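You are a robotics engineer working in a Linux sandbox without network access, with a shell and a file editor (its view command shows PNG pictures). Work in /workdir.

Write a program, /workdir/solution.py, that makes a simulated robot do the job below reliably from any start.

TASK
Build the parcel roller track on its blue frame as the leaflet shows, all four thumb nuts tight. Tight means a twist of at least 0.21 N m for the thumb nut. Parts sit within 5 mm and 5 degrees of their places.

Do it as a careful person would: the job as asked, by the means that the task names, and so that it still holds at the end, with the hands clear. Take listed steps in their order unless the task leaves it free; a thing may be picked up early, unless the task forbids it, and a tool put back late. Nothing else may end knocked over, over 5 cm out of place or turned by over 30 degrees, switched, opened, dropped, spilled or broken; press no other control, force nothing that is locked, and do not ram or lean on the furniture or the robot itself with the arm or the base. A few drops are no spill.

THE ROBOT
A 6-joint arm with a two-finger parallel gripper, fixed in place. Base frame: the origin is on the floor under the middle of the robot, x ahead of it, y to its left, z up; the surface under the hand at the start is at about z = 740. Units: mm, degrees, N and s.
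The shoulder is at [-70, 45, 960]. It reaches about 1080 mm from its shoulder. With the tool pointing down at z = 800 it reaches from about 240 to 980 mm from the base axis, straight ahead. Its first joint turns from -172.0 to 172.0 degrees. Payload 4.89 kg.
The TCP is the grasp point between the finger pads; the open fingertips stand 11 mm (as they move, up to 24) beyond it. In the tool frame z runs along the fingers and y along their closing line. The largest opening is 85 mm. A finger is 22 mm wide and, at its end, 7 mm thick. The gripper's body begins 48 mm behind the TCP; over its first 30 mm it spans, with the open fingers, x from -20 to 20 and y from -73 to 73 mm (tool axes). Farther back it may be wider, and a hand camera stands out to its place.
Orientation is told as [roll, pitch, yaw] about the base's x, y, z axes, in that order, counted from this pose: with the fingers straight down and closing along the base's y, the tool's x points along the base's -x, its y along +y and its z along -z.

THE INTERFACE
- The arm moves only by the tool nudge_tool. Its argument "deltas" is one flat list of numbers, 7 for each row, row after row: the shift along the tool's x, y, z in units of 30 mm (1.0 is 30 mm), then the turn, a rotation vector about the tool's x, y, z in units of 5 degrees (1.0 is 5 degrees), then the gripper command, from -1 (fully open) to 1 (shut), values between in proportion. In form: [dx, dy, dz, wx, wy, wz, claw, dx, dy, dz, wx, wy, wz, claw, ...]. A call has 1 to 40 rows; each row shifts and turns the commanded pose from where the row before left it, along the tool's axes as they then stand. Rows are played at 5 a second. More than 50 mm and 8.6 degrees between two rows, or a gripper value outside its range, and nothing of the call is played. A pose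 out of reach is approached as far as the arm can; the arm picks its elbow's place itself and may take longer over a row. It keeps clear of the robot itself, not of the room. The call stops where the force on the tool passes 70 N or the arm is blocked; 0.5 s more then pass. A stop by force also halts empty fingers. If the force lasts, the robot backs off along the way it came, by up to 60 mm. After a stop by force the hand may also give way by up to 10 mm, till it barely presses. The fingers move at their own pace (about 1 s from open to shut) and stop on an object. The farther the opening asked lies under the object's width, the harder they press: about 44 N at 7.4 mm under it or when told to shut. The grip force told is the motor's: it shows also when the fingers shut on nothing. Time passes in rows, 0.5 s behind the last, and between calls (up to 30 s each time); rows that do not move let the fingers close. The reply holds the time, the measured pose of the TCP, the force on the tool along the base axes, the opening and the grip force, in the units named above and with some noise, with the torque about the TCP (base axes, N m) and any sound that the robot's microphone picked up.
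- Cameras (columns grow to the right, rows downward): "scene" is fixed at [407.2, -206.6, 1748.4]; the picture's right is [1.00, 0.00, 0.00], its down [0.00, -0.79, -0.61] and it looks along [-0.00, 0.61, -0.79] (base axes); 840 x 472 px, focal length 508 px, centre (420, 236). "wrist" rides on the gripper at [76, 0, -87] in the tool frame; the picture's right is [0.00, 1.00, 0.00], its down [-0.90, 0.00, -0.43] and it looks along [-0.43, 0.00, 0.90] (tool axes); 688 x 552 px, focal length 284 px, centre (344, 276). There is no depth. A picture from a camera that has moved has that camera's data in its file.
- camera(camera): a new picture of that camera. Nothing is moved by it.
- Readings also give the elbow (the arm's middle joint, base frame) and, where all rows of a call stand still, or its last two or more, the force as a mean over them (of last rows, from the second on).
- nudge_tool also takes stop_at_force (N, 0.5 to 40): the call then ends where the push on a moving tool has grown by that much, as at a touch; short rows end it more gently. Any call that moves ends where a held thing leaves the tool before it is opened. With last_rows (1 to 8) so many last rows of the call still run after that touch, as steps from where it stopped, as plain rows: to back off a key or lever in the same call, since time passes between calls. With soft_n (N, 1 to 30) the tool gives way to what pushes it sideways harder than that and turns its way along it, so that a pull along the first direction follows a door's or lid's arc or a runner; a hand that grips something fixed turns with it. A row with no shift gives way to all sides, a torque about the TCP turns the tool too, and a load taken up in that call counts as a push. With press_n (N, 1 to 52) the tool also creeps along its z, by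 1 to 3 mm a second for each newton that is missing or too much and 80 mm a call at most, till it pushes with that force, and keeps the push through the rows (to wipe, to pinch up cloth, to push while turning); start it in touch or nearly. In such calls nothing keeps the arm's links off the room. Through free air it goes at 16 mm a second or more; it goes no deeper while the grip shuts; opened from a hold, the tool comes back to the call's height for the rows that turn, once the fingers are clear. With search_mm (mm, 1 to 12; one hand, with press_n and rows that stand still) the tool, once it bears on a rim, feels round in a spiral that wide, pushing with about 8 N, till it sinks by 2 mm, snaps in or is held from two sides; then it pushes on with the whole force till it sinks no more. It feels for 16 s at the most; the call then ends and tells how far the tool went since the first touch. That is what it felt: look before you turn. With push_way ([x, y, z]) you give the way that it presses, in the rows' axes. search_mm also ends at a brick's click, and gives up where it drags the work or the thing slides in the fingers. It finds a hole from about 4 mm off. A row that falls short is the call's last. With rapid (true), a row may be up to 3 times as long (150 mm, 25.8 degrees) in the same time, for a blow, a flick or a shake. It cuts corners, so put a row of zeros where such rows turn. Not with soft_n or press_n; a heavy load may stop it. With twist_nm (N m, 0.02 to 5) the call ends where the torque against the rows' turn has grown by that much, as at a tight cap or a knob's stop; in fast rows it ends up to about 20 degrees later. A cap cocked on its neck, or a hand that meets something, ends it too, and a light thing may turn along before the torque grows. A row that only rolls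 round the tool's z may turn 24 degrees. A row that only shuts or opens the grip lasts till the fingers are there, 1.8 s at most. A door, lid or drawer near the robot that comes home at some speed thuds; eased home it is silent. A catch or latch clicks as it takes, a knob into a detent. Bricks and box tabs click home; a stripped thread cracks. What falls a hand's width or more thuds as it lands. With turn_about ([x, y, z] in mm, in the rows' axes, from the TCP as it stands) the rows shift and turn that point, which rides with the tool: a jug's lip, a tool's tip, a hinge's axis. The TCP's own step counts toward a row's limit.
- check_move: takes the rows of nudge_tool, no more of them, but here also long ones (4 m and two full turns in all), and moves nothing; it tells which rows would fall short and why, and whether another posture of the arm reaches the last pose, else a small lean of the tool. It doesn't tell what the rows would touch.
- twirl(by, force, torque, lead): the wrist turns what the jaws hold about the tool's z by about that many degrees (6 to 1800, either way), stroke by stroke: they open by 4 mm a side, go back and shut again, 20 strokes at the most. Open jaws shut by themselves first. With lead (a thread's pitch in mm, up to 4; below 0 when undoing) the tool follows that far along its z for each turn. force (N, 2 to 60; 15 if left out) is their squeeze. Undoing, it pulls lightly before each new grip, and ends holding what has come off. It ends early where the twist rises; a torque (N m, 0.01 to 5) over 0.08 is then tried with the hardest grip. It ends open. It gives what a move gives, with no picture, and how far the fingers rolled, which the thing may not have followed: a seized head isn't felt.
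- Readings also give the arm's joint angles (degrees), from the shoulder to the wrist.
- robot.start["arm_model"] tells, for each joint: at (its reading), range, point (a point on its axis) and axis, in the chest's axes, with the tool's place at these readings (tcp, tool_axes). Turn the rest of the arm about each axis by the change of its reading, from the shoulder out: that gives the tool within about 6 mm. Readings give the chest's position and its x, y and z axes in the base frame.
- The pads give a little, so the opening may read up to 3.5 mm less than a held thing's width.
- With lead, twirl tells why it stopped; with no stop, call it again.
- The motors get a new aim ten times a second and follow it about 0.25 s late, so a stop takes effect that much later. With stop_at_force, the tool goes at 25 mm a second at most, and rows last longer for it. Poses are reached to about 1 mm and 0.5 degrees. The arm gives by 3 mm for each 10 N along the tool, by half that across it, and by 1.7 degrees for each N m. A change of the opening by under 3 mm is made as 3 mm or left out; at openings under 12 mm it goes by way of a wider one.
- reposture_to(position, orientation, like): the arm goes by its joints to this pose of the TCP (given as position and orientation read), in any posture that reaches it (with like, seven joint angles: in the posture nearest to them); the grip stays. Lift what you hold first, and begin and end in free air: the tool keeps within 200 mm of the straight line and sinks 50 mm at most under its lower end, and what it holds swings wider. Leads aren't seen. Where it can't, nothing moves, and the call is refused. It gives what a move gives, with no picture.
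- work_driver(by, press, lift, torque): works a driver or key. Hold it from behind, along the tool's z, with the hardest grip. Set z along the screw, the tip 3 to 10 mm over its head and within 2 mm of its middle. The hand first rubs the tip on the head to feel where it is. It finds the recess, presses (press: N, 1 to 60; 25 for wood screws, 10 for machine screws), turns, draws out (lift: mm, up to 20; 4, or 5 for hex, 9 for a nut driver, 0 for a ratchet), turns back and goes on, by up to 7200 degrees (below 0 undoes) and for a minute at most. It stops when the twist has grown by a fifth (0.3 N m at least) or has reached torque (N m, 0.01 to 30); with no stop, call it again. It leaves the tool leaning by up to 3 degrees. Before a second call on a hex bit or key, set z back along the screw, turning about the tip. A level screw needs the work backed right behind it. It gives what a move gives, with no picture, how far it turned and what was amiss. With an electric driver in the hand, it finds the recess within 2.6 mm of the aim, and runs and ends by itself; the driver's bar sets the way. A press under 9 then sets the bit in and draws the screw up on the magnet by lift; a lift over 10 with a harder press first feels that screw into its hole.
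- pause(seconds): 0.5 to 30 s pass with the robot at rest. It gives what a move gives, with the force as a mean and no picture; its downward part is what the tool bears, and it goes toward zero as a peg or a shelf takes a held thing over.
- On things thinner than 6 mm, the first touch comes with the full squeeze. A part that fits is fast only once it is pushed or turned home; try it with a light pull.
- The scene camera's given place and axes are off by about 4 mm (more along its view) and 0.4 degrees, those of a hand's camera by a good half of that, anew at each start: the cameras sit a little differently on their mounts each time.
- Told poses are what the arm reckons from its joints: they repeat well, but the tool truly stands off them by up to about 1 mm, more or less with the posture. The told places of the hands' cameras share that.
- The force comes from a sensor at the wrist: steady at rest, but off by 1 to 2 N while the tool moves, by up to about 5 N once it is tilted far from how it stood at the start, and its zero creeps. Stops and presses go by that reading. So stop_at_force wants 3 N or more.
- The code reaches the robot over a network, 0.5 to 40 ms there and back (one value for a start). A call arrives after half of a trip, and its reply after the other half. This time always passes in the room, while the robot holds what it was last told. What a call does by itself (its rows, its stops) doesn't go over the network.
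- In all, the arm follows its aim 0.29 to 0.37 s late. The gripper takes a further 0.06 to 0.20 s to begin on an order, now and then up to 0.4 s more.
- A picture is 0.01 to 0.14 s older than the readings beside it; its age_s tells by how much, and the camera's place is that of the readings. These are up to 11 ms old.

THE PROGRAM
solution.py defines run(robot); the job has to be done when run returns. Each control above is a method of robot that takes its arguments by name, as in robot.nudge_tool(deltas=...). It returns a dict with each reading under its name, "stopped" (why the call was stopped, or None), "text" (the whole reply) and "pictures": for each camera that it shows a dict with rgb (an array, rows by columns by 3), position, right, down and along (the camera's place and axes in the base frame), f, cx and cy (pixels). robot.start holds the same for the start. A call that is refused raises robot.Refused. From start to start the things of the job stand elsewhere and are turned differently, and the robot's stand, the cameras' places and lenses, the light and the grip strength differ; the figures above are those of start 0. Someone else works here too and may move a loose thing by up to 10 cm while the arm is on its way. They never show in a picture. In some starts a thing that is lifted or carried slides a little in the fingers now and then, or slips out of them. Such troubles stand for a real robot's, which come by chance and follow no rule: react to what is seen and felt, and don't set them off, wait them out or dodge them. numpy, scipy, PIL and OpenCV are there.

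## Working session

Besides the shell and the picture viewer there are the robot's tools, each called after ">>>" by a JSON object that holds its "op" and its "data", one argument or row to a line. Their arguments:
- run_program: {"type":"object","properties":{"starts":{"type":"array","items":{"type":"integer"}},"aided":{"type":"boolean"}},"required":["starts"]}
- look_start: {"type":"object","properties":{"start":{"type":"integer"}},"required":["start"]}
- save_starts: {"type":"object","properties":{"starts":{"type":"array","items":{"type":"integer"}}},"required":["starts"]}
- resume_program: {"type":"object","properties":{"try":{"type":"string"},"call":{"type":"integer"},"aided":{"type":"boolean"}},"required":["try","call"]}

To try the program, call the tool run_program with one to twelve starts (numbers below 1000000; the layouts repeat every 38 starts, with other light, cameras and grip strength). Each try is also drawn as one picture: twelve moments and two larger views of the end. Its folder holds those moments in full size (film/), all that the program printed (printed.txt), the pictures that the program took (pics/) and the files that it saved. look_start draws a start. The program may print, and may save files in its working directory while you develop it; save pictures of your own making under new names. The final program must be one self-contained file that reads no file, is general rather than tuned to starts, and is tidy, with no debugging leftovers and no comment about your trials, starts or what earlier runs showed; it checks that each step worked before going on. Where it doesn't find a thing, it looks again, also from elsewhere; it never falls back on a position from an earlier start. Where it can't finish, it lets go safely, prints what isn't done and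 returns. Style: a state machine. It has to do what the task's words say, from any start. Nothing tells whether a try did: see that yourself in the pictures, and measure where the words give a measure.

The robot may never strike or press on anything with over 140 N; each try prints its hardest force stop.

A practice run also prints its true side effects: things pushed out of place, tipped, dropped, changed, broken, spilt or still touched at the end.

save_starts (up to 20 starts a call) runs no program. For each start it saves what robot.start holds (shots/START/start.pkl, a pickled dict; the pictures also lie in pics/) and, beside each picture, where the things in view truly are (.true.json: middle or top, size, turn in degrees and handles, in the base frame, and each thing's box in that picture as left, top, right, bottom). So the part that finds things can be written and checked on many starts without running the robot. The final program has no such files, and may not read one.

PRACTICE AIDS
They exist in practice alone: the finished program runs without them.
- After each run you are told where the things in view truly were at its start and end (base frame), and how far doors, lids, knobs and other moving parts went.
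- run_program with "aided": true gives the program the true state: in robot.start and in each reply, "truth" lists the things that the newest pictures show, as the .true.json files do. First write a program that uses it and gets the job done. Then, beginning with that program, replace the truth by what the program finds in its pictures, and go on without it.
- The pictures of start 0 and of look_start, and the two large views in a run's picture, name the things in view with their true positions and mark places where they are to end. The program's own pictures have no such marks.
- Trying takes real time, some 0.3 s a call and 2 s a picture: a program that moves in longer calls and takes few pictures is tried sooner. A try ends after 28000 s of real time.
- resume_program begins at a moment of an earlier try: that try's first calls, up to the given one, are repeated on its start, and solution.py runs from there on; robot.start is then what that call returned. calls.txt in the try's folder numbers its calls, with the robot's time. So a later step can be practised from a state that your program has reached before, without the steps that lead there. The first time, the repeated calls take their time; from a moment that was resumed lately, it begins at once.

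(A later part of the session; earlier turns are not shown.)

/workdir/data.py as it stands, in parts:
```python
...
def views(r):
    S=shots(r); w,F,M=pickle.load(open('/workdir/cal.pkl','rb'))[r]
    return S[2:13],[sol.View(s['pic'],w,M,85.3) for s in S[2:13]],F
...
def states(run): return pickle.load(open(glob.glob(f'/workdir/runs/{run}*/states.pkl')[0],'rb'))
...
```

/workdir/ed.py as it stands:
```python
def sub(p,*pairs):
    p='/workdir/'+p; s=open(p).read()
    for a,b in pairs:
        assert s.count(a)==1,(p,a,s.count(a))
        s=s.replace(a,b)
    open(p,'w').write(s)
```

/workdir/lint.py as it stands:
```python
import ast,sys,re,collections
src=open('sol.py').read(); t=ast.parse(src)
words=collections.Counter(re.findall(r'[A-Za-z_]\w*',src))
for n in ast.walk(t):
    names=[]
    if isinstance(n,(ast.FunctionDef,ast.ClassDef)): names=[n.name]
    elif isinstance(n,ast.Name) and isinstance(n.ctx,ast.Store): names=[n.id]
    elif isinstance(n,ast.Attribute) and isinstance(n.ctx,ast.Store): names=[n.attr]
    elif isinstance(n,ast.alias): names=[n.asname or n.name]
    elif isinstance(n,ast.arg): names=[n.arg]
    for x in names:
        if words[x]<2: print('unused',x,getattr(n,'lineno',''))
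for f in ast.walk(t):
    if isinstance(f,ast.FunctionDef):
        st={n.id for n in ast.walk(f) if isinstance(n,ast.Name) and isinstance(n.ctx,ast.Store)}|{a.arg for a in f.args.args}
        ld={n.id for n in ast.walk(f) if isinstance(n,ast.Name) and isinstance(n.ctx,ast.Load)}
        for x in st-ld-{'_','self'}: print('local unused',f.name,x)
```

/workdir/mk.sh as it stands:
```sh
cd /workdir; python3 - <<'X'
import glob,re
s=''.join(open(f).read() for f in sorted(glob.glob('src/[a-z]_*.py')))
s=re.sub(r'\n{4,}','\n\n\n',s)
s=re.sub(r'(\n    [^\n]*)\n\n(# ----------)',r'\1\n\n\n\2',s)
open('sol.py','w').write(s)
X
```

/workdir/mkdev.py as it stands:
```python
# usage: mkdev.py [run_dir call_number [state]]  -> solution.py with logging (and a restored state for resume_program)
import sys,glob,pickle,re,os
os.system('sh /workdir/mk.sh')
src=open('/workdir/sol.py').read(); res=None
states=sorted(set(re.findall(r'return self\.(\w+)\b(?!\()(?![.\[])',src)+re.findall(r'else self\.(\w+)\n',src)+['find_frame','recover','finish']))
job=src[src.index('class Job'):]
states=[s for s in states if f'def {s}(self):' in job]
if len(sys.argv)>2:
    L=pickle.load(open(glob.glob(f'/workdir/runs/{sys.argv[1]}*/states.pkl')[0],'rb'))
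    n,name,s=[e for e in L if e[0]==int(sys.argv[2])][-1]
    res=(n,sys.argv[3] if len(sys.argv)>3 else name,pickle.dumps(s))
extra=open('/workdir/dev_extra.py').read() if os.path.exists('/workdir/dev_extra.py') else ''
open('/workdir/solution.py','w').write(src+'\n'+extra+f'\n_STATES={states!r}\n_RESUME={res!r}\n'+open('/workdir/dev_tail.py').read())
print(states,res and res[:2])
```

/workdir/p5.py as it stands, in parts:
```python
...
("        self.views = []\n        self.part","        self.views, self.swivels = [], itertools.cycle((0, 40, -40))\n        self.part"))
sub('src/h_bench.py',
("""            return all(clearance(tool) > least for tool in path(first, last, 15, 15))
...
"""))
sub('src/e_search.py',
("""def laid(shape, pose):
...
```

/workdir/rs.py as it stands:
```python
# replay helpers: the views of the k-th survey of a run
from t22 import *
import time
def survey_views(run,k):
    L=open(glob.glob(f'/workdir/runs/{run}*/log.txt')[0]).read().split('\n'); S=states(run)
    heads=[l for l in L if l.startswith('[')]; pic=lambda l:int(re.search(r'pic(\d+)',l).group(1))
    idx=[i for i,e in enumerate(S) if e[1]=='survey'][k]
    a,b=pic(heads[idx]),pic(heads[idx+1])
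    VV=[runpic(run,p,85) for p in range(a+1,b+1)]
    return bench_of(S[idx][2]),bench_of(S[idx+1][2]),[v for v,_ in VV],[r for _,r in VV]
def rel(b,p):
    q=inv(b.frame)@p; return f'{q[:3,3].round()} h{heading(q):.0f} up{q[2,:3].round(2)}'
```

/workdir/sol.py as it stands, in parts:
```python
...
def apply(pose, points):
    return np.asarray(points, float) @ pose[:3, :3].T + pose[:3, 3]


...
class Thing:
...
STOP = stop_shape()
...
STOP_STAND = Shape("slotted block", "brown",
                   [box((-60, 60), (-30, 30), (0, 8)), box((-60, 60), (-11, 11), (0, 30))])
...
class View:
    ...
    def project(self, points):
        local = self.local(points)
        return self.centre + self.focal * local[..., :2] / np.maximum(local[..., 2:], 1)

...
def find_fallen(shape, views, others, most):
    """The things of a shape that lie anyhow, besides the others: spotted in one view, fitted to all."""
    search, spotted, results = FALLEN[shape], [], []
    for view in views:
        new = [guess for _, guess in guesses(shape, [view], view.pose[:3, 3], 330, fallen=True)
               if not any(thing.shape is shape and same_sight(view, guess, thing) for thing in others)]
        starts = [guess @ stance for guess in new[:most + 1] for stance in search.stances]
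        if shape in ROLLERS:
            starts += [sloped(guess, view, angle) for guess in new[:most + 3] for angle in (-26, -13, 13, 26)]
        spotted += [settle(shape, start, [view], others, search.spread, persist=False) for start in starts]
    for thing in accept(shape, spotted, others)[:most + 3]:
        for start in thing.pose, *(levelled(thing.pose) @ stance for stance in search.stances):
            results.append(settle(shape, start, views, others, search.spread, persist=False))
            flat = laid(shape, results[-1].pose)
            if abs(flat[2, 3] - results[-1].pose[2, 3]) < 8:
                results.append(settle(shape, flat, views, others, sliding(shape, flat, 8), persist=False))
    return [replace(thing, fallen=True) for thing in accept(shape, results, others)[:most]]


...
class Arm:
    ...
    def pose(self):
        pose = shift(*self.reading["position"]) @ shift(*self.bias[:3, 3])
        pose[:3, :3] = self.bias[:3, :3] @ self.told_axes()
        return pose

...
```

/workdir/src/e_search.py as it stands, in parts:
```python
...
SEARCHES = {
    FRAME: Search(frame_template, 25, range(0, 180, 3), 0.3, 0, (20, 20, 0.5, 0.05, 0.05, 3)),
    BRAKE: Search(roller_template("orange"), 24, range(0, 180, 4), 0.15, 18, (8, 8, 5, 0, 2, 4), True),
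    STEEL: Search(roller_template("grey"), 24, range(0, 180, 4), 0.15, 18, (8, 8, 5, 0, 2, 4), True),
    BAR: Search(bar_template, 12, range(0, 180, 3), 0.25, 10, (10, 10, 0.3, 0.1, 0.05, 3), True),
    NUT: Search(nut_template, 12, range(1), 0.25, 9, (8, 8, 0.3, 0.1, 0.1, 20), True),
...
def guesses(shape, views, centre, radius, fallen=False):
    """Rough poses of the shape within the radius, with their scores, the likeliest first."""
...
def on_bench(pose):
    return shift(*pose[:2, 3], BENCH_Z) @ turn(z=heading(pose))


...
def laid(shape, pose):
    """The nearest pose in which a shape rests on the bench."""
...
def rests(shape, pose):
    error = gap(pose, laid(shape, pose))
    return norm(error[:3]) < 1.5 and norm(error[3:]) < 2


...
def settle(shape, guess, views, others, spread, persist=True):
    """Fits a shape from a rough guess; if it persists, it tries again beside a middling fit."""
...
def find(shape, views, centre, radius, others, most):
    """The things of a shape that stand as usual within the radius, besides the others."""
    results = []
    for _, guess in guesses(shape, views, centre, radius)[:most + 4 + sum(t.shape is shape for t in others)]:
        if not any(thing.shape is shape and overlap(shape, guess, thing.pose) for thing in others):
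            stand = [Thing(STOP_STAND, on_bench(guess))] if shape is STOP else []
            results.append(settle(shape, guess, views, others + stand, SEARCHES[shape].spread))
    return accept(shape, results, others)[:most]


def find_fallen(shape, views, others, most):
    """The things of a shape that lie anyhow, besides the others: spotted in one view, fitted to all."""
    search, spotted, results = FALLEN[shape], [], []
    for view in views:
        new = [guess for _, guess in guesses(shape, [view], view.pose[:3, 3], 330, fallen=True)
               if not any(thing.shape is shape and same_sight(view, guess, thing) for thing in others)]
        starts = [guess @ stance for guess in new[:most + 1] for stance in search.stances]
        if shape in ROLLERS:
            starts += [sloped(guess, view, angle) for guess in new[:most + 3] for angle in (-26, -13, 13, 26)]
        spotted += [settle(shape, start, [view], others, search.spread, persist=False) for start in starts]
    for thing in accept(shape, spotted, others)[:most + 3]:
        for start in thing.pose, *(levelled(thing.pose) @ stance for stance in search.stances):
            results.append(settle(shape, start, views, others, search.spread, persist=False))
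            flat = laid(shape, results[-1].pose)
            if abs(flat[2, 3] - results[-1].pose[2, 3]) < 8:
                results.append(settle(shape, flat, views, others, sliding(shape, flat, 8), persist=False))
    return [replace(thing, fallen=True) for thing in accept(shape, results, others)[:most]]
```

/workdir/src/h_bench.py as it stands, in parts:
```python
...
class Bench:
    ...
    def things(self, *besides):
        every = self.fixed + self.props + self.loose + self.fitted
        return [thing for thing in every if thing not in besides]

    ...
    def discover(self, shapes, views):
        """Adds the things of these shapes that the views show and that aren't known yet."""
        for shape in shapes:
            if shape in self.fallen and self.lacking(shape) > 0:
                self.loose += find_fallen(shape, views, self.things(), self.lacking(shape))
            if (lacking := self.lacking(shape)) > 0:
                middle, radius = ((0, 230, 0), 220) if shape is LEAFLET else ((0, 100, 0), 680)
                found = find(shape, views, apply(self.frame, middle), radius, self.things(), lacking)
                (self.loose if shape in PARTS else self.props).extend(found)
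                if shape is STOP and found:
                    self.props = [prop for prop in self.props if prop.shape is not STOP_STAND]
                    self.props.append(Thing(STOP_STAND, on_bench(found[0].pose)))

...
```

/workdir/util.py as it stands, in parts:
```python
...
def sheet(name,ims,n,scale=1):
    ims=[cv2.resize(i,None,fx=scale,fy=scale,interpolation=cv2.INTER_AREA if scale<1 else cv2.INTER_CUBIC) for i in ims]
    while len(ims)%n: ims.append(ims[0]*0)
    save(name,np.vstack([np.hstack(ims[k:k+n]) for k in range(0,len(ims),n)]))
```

```bash
cd /workdir; cat > t46.py <<'X'
from rs import *
run='046_start244'
S=states(run); n=sum(e[1]=='survey' for e in S)
b0,b,V,R=survey_views(run,n-1)
p=[t for t in b.loose][0].pose
ims=[]
for v,r in zip(V,R):
    px=v.project(p[:3,3][None])[0]
    if 20<px[0]<668 and 20<px[1]<532:
        x,y=px.astype(int); P=np.pad(r,((120,120),(120,120),(0,0)))
        ims.append(P[y:y+240,x:x+240].copy())
sheet('s',ims,4,1.5)
X
python3 t46.py; sed -n 1,161p src/b_models.py
```

```text
# ------------------------------------------------------------------------------------ the kit
# The frame's axes start on the bench under its middle; x runs toward the end stop's pocket.
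# A part's axes start at its middle; the fingers close along its y and come down its z.

BENCH_Z = 740.0
SLOT_X = 46.0 * np.arange(-3, 4)
BRAKE_SLOTS = (3, 6)
RAIL_Y, RAIL_TOP, AXLE_Z = 88.0, 45.0, 35.0
STUD_X, STUD_TOP = 115.0, 78.0
STUDS = [(x, y) for y in (RAIL_Y, -RAIL_Y) for x in (-STUD_X, STUD_X)]
TUBE_END, CAP_END, CAP_RADIUS = 68.0, 75.0, 12.5
POCKET_X, POCKET_TOP, POCKET_FLOOR = 174.5, 38.0, 12.0


@dataclass(eq=False)
class Shape:
    """Solids of one colour, the fittings on them, and bores (x, radius, z of the two mouths)."""
    name: str
    colour: str
    solids: list
    fittings: tuple = ()
    bores: tuple = ()

    @cached_property
    def bodies(self):
        return [*self.solids, *self.fittings]

    @cached_property
    def hull(self):
        return Solid(np.vstack([solid.corners for solid in self.bodies]))

    @cached_property
    def half(self):
        return abs(self.hull.corners).max(0)

    @cached_property
    def skin(self):
        return np.vstack([solid.skin for solid in self.bodies])


@dataclass(eq=False)
class Thing:
    shape: Shape
    pose: np.ndarray
    fallen: bool = False

    @property
    def place(self):
        return self.pose[:3, 3]

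    @property
    def skin(self):
        return apply(self.pose, self.shape.skin)

    def distance(self, points):
        local = apply(inv(self.pose), points)
        return min(solid.distance(local).min() for solid in self.shape.bodies)

    def hides(self, eye, points):
        eye, points = apply(inv(self.pose), eye), apply(inv(self.pose), points)
        hidden = self.shape.hull.hides(eye, points)
        if hidden.any():
            hidden = np.any([solid.hides(eye, points) for solid in self.shape.bodies], axis=0)
        return hidden


def frame_shape():
    solids = [box((-185, -164), (-78, 78), (0, 20)), box((164, 185), (-78, 78), (0, POCKET_TOP))]
    for side in (-1, 1):
        solids.append(box((-185, 185), (78 * side, 98 * side), (0, 31)))
        for a, b in zip([-185, *(SLOT_X + 4.5)], [*(SLOT_X - 4.5), 185]):
            tooth = [(a, 20), (b, 20), (b, 40.5), (a, 40.5),
                     (a + 2.7 * (a > -185), RAIL_TOP), (b - 2.7 * (b < 185), RAIL_TOP)]
            solids.append(prism(tooth, 1, 78 * side, 98 * side))
    return Shape("frame", "blue", solids)


def bolts_shape():
    studs = [prism(circle(4.2, 8) + stud, 2, RAIL_TOP, STUD_TOP) for stud in STUDS]
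    lugs = [box((x - 12, x + 12), (y - 12, y + 12), (0, 8)) for x in (-150, 150) for y in (-110, 110)]
    return Shape("studs and lugs", "grey", studs + lugs)


def roller_shape(name, colour):
    return Shape(name, colour, [prism(circle(14, 32), 0, -TUBE_END, TUBE_END)],
                 [prism(circle(13.5, 16), 0, -CAP_END, CAP_END), prism(circle(4, 8), 0, -95, 95)])


def stop_shape():
    top = [corner + (38 * np.sign(corner[0]), 30.5) for corner in circle(12.1, 20, 9)[:10]]
    foot = [(-50, -37), (-45, -42.5), (45, -42.5), (50, -37)]
    return Shape("end stop", "green", [prism(top + foot, 1, -4, 4)])


FRAME = frame_shape()
BOLTS = bolts_shape()
BRAKE = roller_shape("brake roller", "orange")
STEEL = roller_shape("steel roller", "grey")
ROLLERS = (BRAKE, STEEL)
BAR = Shape("guide bar", "yellow", [box((-160, 160), (-10, 10), (-10, 10))],
            bores=[(-STUD_X, 4.8, 10), (STUD_X, 4.8, 10)])
NUT = Shape("thumb nut", "red", [prism(circle(14.6, 8, 22.5), 2, -4.5, 9), prism(circle(9.5, 16), 2, -9, -4)],
            bores=[(0, 4.25, 9)])
STOP = stop_shape()
PARTS = {BRAKE: 2, STEEL: 5, BAR: 2, NUT: 4, STOP: 1}
STOP_STAND = Shape("slotted block", "brown",
                   [box((-60, 60), (-30, 30), (0, 8)), box((-60, 60), (-11, 11), (0, 30))])
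CRADLE = Shape("cradle", "brown", [box((-162, 162), (-98, 98), (0, 6)),
                                   box((-162, 162), (78, 98), (0, 28)),
                                   box((-162, 162), (-98, -78), (0, 28))])
LEAFLET = Shape("leaflet", "lit", [prism([(0, 2), (132, 265), (135, 263), (3, 0)], 0, -210, 210)],
                [prism([(0, 0), (134, 265), (193, 0)], 0, -210, 210)])

BENCH_X, BENCH_FRONT, BENCH_BACK = 570.0, -220.0, 480.0
WALLS = Shape("walls", "grey", [box((-BENCH_X - 300, -BENCH_X), (-900, 900), (-100, 1000)),
                                box((-900, 900), (BENCH_BACK, BENCH_BACK + 300), (-100, 1000))])

# The leaflet's steps: each part with its seat on the frame.
SEATS = [
    *[(BRAKE, shift(SLOT_X[slot], 0, AXLE_Z) @ turn(z=90)) for slot in BRAKE_SLOTS],
    *[(STEEL, shift(x, 0, AXLE_Z) @ turn(z=90)) for slot, x in enumerate(SLOT_X) if slot not in BRAKE_SLOTS],
    *[(BAR, shift(0, y, RAIL_TOP + 10)) for y in (RAIL_Y, -RAIL_Y)],
    *[(NUT, shift(x, y, RAIL_TOP + 29)) for x, y in STUDS],
    (STOP, shift(POCKET_X, 0, POCKET_FLOOR + 42.5) @ turn(z=90)),
]
# An end stop that lay flat is first stood on end in its pocket, where it can be gripped anew.
STOPOVERS = [shift(POCKET_X, 0, POCKET_FLOOR + 50) @ turn(z=90) @ turn(y=pitch) for pitch in (90, -90)]

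# ------------------------------------------------------------------------------------ the hand

WIDE_OPEN = 85
HAND_DOWN = np.diag([-1.0, 1.0, -1.0, 1.0])


def fingertip(opening):
    """How far the fingertips, which swing on links, stand beyond the TCP."""
    return np.sqrt(57.5 ** 2 - (opening / 2 - 5.7) ** 2) - 33.0


@lru_cache(maxsize=None)
def finger_solids(opening, behind=0):
    """Both fingers with their links in the tool's axes, drawn out backward by behind."""
    a, tip = opening / 2, fingertip(opening)
    pieces = [(11, [(a, tip), (a + 7.5, tip), (a, tip - 38), (a + 7.5, tip - 38)]),
              (8, [(a + 7, tip - 7), (a + 12, tip - 22), (a + 13, tip - 38), (a + 7, tip - 38)]),
              (14, [(a + 1, tip - 38), (a + 14, tip - 38), (a + 14, tip - 52), (a + 1, tip - 52)]),
              (20, [(a + 1, tip - 48), (a + 14, tip - 48), (21, -78), (6, -78)]),
              (14, [(a + 12, tip - 44), (a + 32, tip - 44), (73, -66), (73, -78), (45, -78)])]
    return [prism([(side * y, z - back) for y, z in section for back in {0, behind}], 0, -half, half)
            for half, section in pieces for side in (-1, 1)]


PALM = [box((-20, 20), (-40, 40), (-80, -48)), prism(circle(46, 12), 2, -200, -62),
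        box((35, 102), (-22, 22), (-140, -72))]



def hand(x, y, z, yaw, pitch=0.0):
    """A tool pose with the fingers down; a pitch above zero tips them toward the camera's side."""
    return shift(x, y, z) @ turn(z=yaw) @ HAND_DOWN @ turn(y=pitch)Traceback (most recent call last):
  File "/workdir/t46.py", line 12, in <module>
    sheet('s',ims,4,1.5)
    ~~~~~^^^^^^^^^^^^^^^
  File "/workdir/util.py", line 27, in sheet
    save(name,np.vstack([np.hstack(ims[k:k+n]) for k in range(0,len(ims),n)]))
    ~~~~^^^^^^^^^^^^^^^^^^^^^^^^^^^^^^^^^^^^^^^^^^^^^^^^^^^^^^^^^^^^^^^^^^^^^^
  File "/workdir/util.py", line 21, in save
    def save(n,im): cv2.imwrite('/workdir/v/'+n,np.ascontiguousarray(im[:,:,::-1]))
                    ~~~~~~~~~~~^^^^^^^^^^^^^^^^^^^^^^^^^^^^^^^^^^^^^^^^^^^^^^^^^^^^
cv2.error: OpenCV(4.12.0) /io/opencv/modules/imgcodecs/src/loadsave.cpp:1051: error: (-2:Unspecified error) could not find a writer for the specified extension in function 'imwrite_'
```

View /workdir/v/s.png

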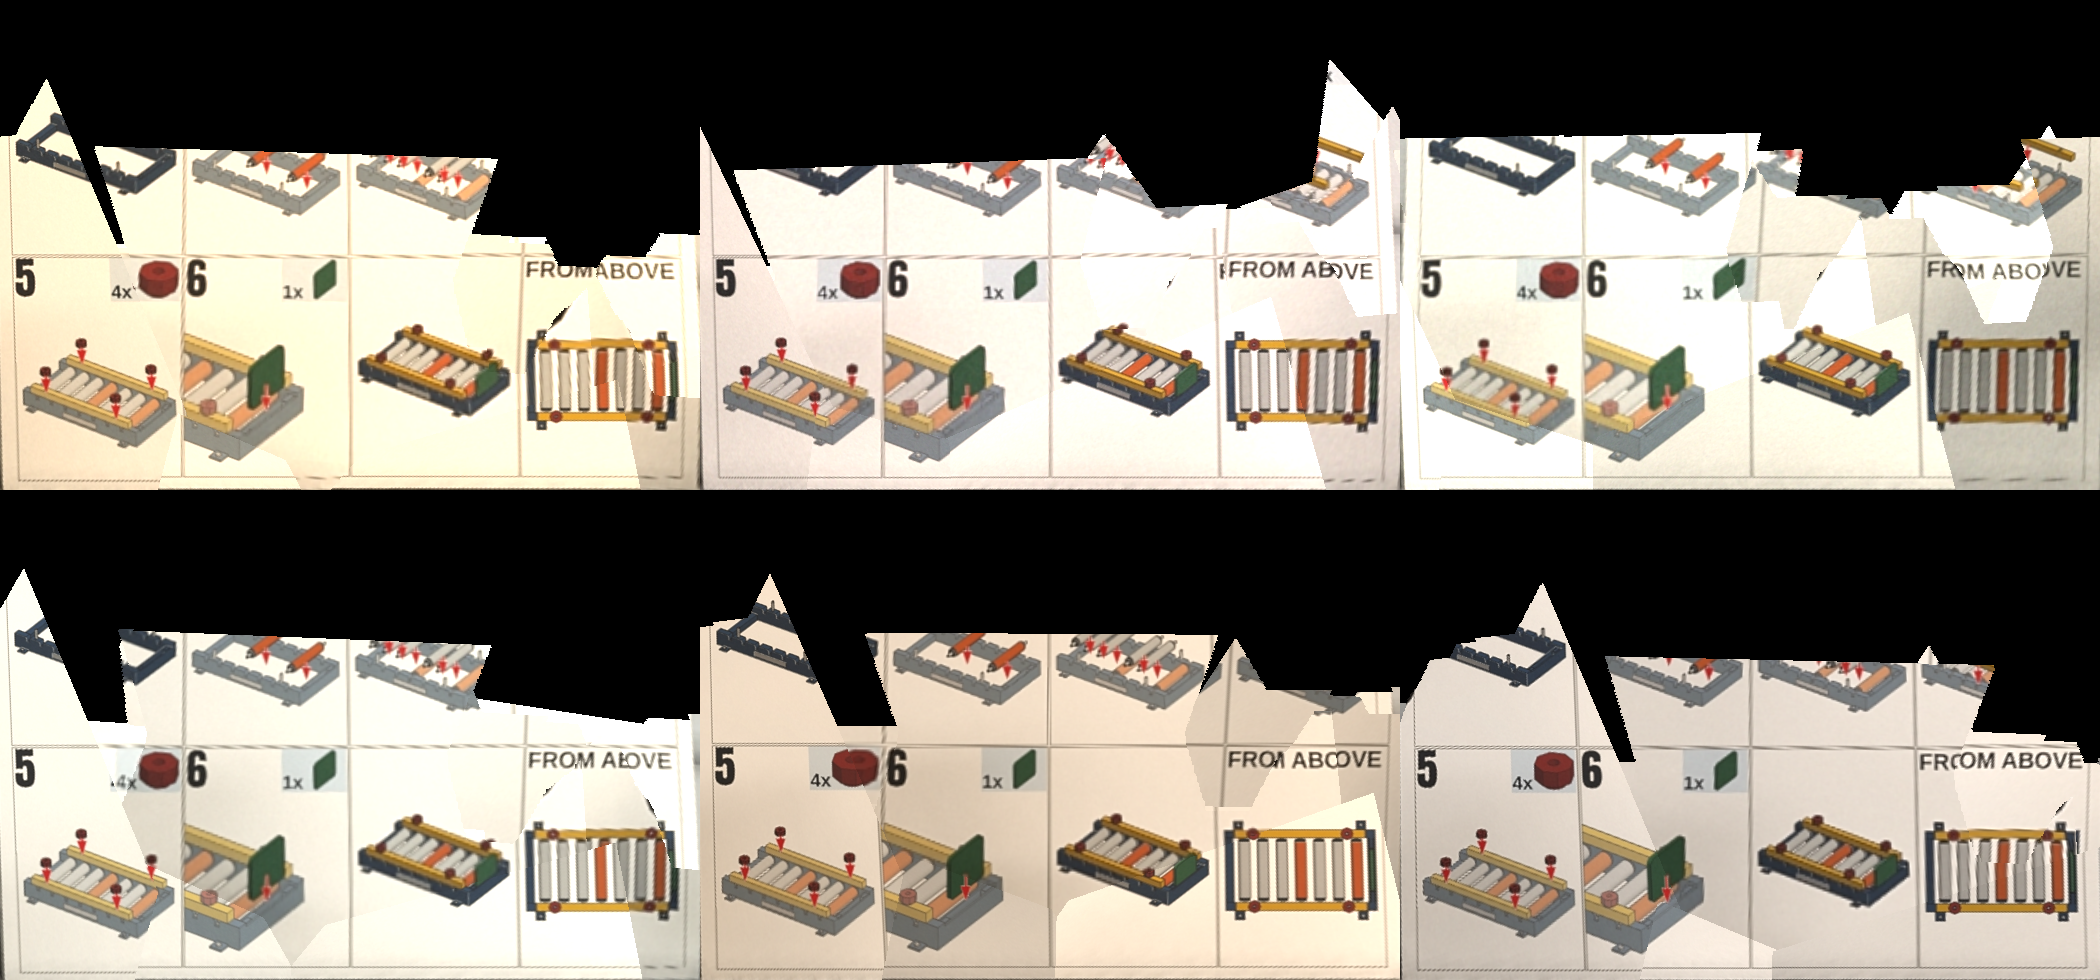

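```bash
cd /workdir; sed -i "s/sheet('s',/sheet('s.png',/" t46.py; python3 t46.py
```

```text
(no output)
```

View /workdir/v/s.png

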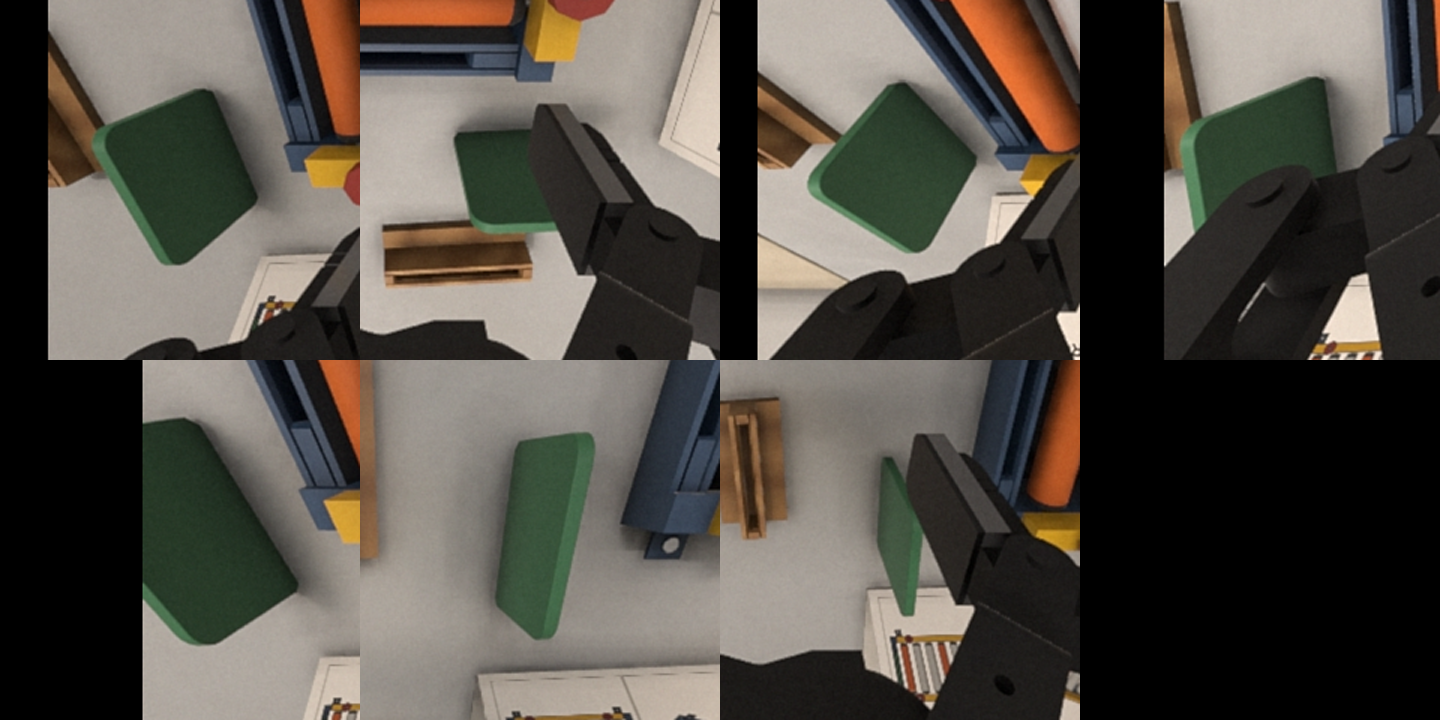

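```bash
cd /workdir; python3 - <<'X'
from ed import sub
sub('src/e_search.py',('''            stand = [Thing(STOP_STAND, on_bench(guess))] if shape is STOP else []
            results.append(settle(shape, guess, views, others + stand, SEARCHES[shape].spread))
''','''            starts = [(guess, others)]
            if shape is STOP:
                starts = [(guess, others + [Thing(STOP_STAND, on_bench(guess))]), (laid(shape, guess), others)]
            results += [settle(shape, start, views, around, SEARCHES[shape].spread) for start, around in starts]
'''))
sub('src/h_bench.py',('''                if shape is STOP and found:
''','''                if shape is STOP and found and not rests(STOP, found[0].pose):
'''))
X
sh mk.sh; python3 lint.py; cat > t47.py <<'X'
from rs import *
import sys
from multiprocessing import Pool
def one(a):
    run,k=a
    b0,b,V,R=survey_views(run,k)
    others=[t for t in b.things() if t.shape not in (STOP,STOP_STAND)]
    c=apply(b.frame,(0,100,0))
    out=[]
    for _,g in guesses(STOP,V[:11],c,680)[:1]:
        r1=settle(STOP,g,V[:11],others+[Thing(STOP_STAND,on_bench(g))],SEARCHES[STOP].spread)
        r2=settle(STOP,laid(STOP,g),V[:11],others,SEARCHES[STOP].spread)
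        out.append(f'{r1.agreement:.2f}/{r1.marks} {r2.agreement:.2f}/{r2.marks}')
    f=find(STOP,V[:11],c,680,others,1)
    return run,k,out,[rel(b,t.pose) for t in f]
jobs=[('046_start244',k) for k in (3,4,5,6)]+[(f'045_start{s}',0) for s in range(228,238)]+[(f'046_start{s}',0) for s in range(238,248)]
with Pool(6) as p:
    for r in p.imap(one,jobs): print(*r)
X
nproc; time python3 t47.py
```

```text
2
046_start244 3 ['0.52/329 0.93/539'] ['[258. 102.  43.] h93 up[0. 0. 1.]']
046_start244 4 ['0.46/299 0.88/518'] ['[258. 102.  43.] h93 up[0. 0. 1.]']
046_start244 5 ['0.44/303 0.90/542'] ['[258. 102.  43.] h93 up[0. 0. 1.]']
046_start244 6 ['0.47/267 0.86/516'] ['[258. 102.  43.] h93 up[0. 0. 1.]']
045_start228 0 ['0.98/167 0.59/288'] ['[362. 113.  50.] h73 up[-0. -0.  1.]']
045_start229 0 ['0.89/212 0.42/402'] ['[380. -32.  51.] h100 up[-0. -0.  1.]']
045_start230 0 ['0.96/123 0.68/246'] ['[404. 167.  50.] h-114 up[0. 0. 1.]']
045_start231 0 ['0.91/157 0.56/246'] ['[376.  29.  51.] h111 up[-0.  0.  1.]']
045_start232 0 ['0.89/189 0.51/304'] ['[395.  65.  50.] h-105 up[0. 0. 1.]']
045_start233 0 ['0.96/93 0.70/179'] ['[392. -49.  51.] h-92 up[-0. -0.  1.]']
045_start234 0 ['0.90/189 0.70/304'] ['[376.  86.  52.] h98 up[ 0. -0.  1.]']
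045_start235 0 ['0.98/125 0.57/293'] ['[361. 179.  51.] h-108 up[0. 0. 1.]']
045_start236 0 ['0.84/151 0.55/265'] ['[370.  40.  51.] h-63 up[-0.  0.  1.]']
045_start237 0 ['0.98/176 0.44/304'] ['[424.  61.  50.] h-78 up[ 0. -0.  1.]']
046_start238 0 ['0.95/145 0.74/227'] ['[362. -28.  51.] h86 up[-0. -0.  1.]']
046_start239 0 ['0.96/148 0.89/252'] ['[374.  35.  50.] h-97 up[0. 0. 1.]']
046_start240 0 ['0.95/141 0.59/237'] ['[417.  12.  51.] h-98 up[ 0. -0.  1.]']
046_start241 0 ['0.94/139 0.77/172'] ['[391. -47.  51.] h76 up[-0. -0.  1.]']
046_start242 0 ['0.91/185 0.80/254'] ['[386.  80.  50.] h87 up[-0.  0.  1.]']
046_start243 0 ['0.85/172 0.66/295'] ['[360.  84.  51.] h-103 up[-0. -0.  1.]']
046_start244 0 ['0.94/177 0.74/304'] ['[380.  60.  51.] h95 up[0. 0. 1.]']
046_start245 0 ['0.97/185 0.61/248'] ['[437.  25.  50.] h71 up[-0.  0.  1.]']
046_start246 0 ['0.98/125 0.72/212'] ['[394. -18.  49.] h75 up[-0. -0.  1.]']
046_start247 0 ['1.00/93 0.87/167'] ['[335. -51.  52.] h-82 up[-0.  0.  1.]']
real	0m44.793s
user	1m25.602s
sys	0m2.108s
```

```bash
cd /workdir; python3 - <<'X'
from ed import sub
sub('src/e_search.py',('''            starts = [(guess, others)]
            if shape is STOP:
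                starts = [(guess, others + [Thing(STOP_STAND, on_bench(guess))]), (laid(shape, guess), others)]
            results += [settle(shape, start, views, around, SEARCHES[shape].spread) for start, around in starts]
''','''            stand = [Thing(STOP_STAND, on_bench(guess))] if shape is STOP else []
            results.append(settle(shape, guess, views, others + stand, SEARCHES[shape].spread))
'''),('''        spotted += [settle(shape, start, [view], others, search.spread, persist=False) for start in starts]
    for thing in''','''        spotted += [settle(shape, start, [view], others, search.spread, persist=False) for start in starts]
    if shape is STOP:
        for _, upright in guesses(shape, views, views[0].pose[:3, 3], 800)[:2]:
            spotted.append(settle(shape, laid(shape, upright), views, others, SEARCHES[shape].spread))
    for thing in'''))
sub('src/h_bench.py',('''                if shape is STOP and found and not rests(STOP, found[0].pose):
''','''                if shape is STOP and found:
'''))
X
sh mk.sh; python3 lint.py; cat > t47.py <<'X'
from rs import *
import sys,glob,re
from multiprocessing import Pool
def one(a):
    run,k=a
    b0,b,V,R=survey_views(run,k)
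    others=[t for t in b0.things() if t.shape is not STOP]
    t=time.time(); f=find_fallen(STOP,V[:11],others,1)
    return run,k,[rel(b,t.pose) for t in f],'| was',[rel(b,t.pose) for t in b.loose if t.shape is STOP],round(time.time()-t)
jobs=[('046_start244',k) for k in (3,4,5,6)]
for d in sorted(glob.glob('runs/04[2-4]_*')):
    run=d.split('/')[1]
    try: S=states(run)
    except Exception: continue
    L=[l for l in open(d+'/log.txt') if l.startswith('[')]
    sv=[l for l in L if '] survey' in l]
    for k,l in enumerate(sv):
        if 'end stop' in l: jobs.append((run,k)); break
print(len(jobs))
def safe(a):
    try: return one(a)
    except Exception as e: return a,repr(e)
with Pool(2) as p:
    for r in p.imap(safe,jobs): print(*r,flush=True)
X
time python3 t47.py
```

```text
13
046_start244 3 ['[258. 102.  43.] h93 up[0. 0. 1.]'] | was [] 13
046_start244 4 ['[258. 102.  43.] h92 up[0. 0. 1.]'] | was [] 12
046_start244 5 ['[258. 102.  43.] h93 up[0. 0. 1.]'] | was [] 12
046_start244 6 ['[258. 102.  43.] h93 up[0. 0. 1.]'] | was ['[257. 102.  51.] h93 up[-0.01  0.14  0.99]'] 13
044_start202 4 ['[325.  -0.   4.] h88 up[ 0. -1.  0.]'] | was ['[325.  -0.   4.] h88 up[ 0. -1.  0.]'] 13
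044_start206 7 ['[380.  60.  48.] h95 up[0. 0. 1.]'] | was ['[380.  60.  51.] h95 up[0. 0. 1.]'] 5
044_start207 4 ['[492. -79.   5.] h139 up[ 0.06  0.82 -0.56]'] | was ['[492. -79.   5.] h139 up[ 0.06  0.82 -0.56]'] 5
044_start208 7 ['[247.  12.   4.] h60 up[ 0. -1.  0.]'] | was ['[247.  12.   4.] h60 up[ 0. -1.  0.]'] 24
044_start209 13 ['[234. -12.  24.] h157 up[ 0.33  0.93 -0.14]'] | was ['[234. -12.  24.] h156 up[ 0.33  0.93 -0.14]'] 13
044_start210 7 ['[426.  44.  50.] h78 up[0. 0. 1.]'] | was ['[426.  44.  50.] h78 up[0. 0. 1.]'] 4
044_start211 9 ['[294.  38.   8.] h-93 up[-0.01  1.   -0.1 ]'] | was ['[294.  38.   8.] h-93 up[-0.01  1.   -0.1 ]'] 14
044_start212 11 ['[245.  87.   5.] h75 up[ 0. -1.  0.]'] | was ['[245.  87.   5.] h75 up[ 0. -1.  0.]'] 17
044_start213 8 [] | was ['[385.  56.  51.] h77 up[-0. -0.  1.]'] 5
real	1m20.126s
user	2m33.597s
sys	0m1.816s
```

```bash
cd /workdir; python3 - <<'X'
from ed import sub
sub('src/e_search.py',('''    """The things of a shape that lie anyhow, besides the others: spotted in one view, fitted to all."""
''','''    """The things of a shape that lie anyhow, besides the others: spotted in one view, fitted to all.

    The end stop may also stand upright on the bare bench.
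    """
'''))
X
rm -f dev_extra.py; sh mk.sh; python3 lint.py; cp sol.py keep/sol_047.py; python3 mkdev.py; python3 -c "import ast;ast.parse(open('solution.py').read())"; wc -l solution.py
```

```text
['approach', 'calibrate', 'carry', 'check', 'choose', 'drag', 'find_frame', 'finish', 'lift', 'park', 'recover', 'set_in', 'start_thread', 'survey', 'take', 'tighten'] None
1920 solution.py
```

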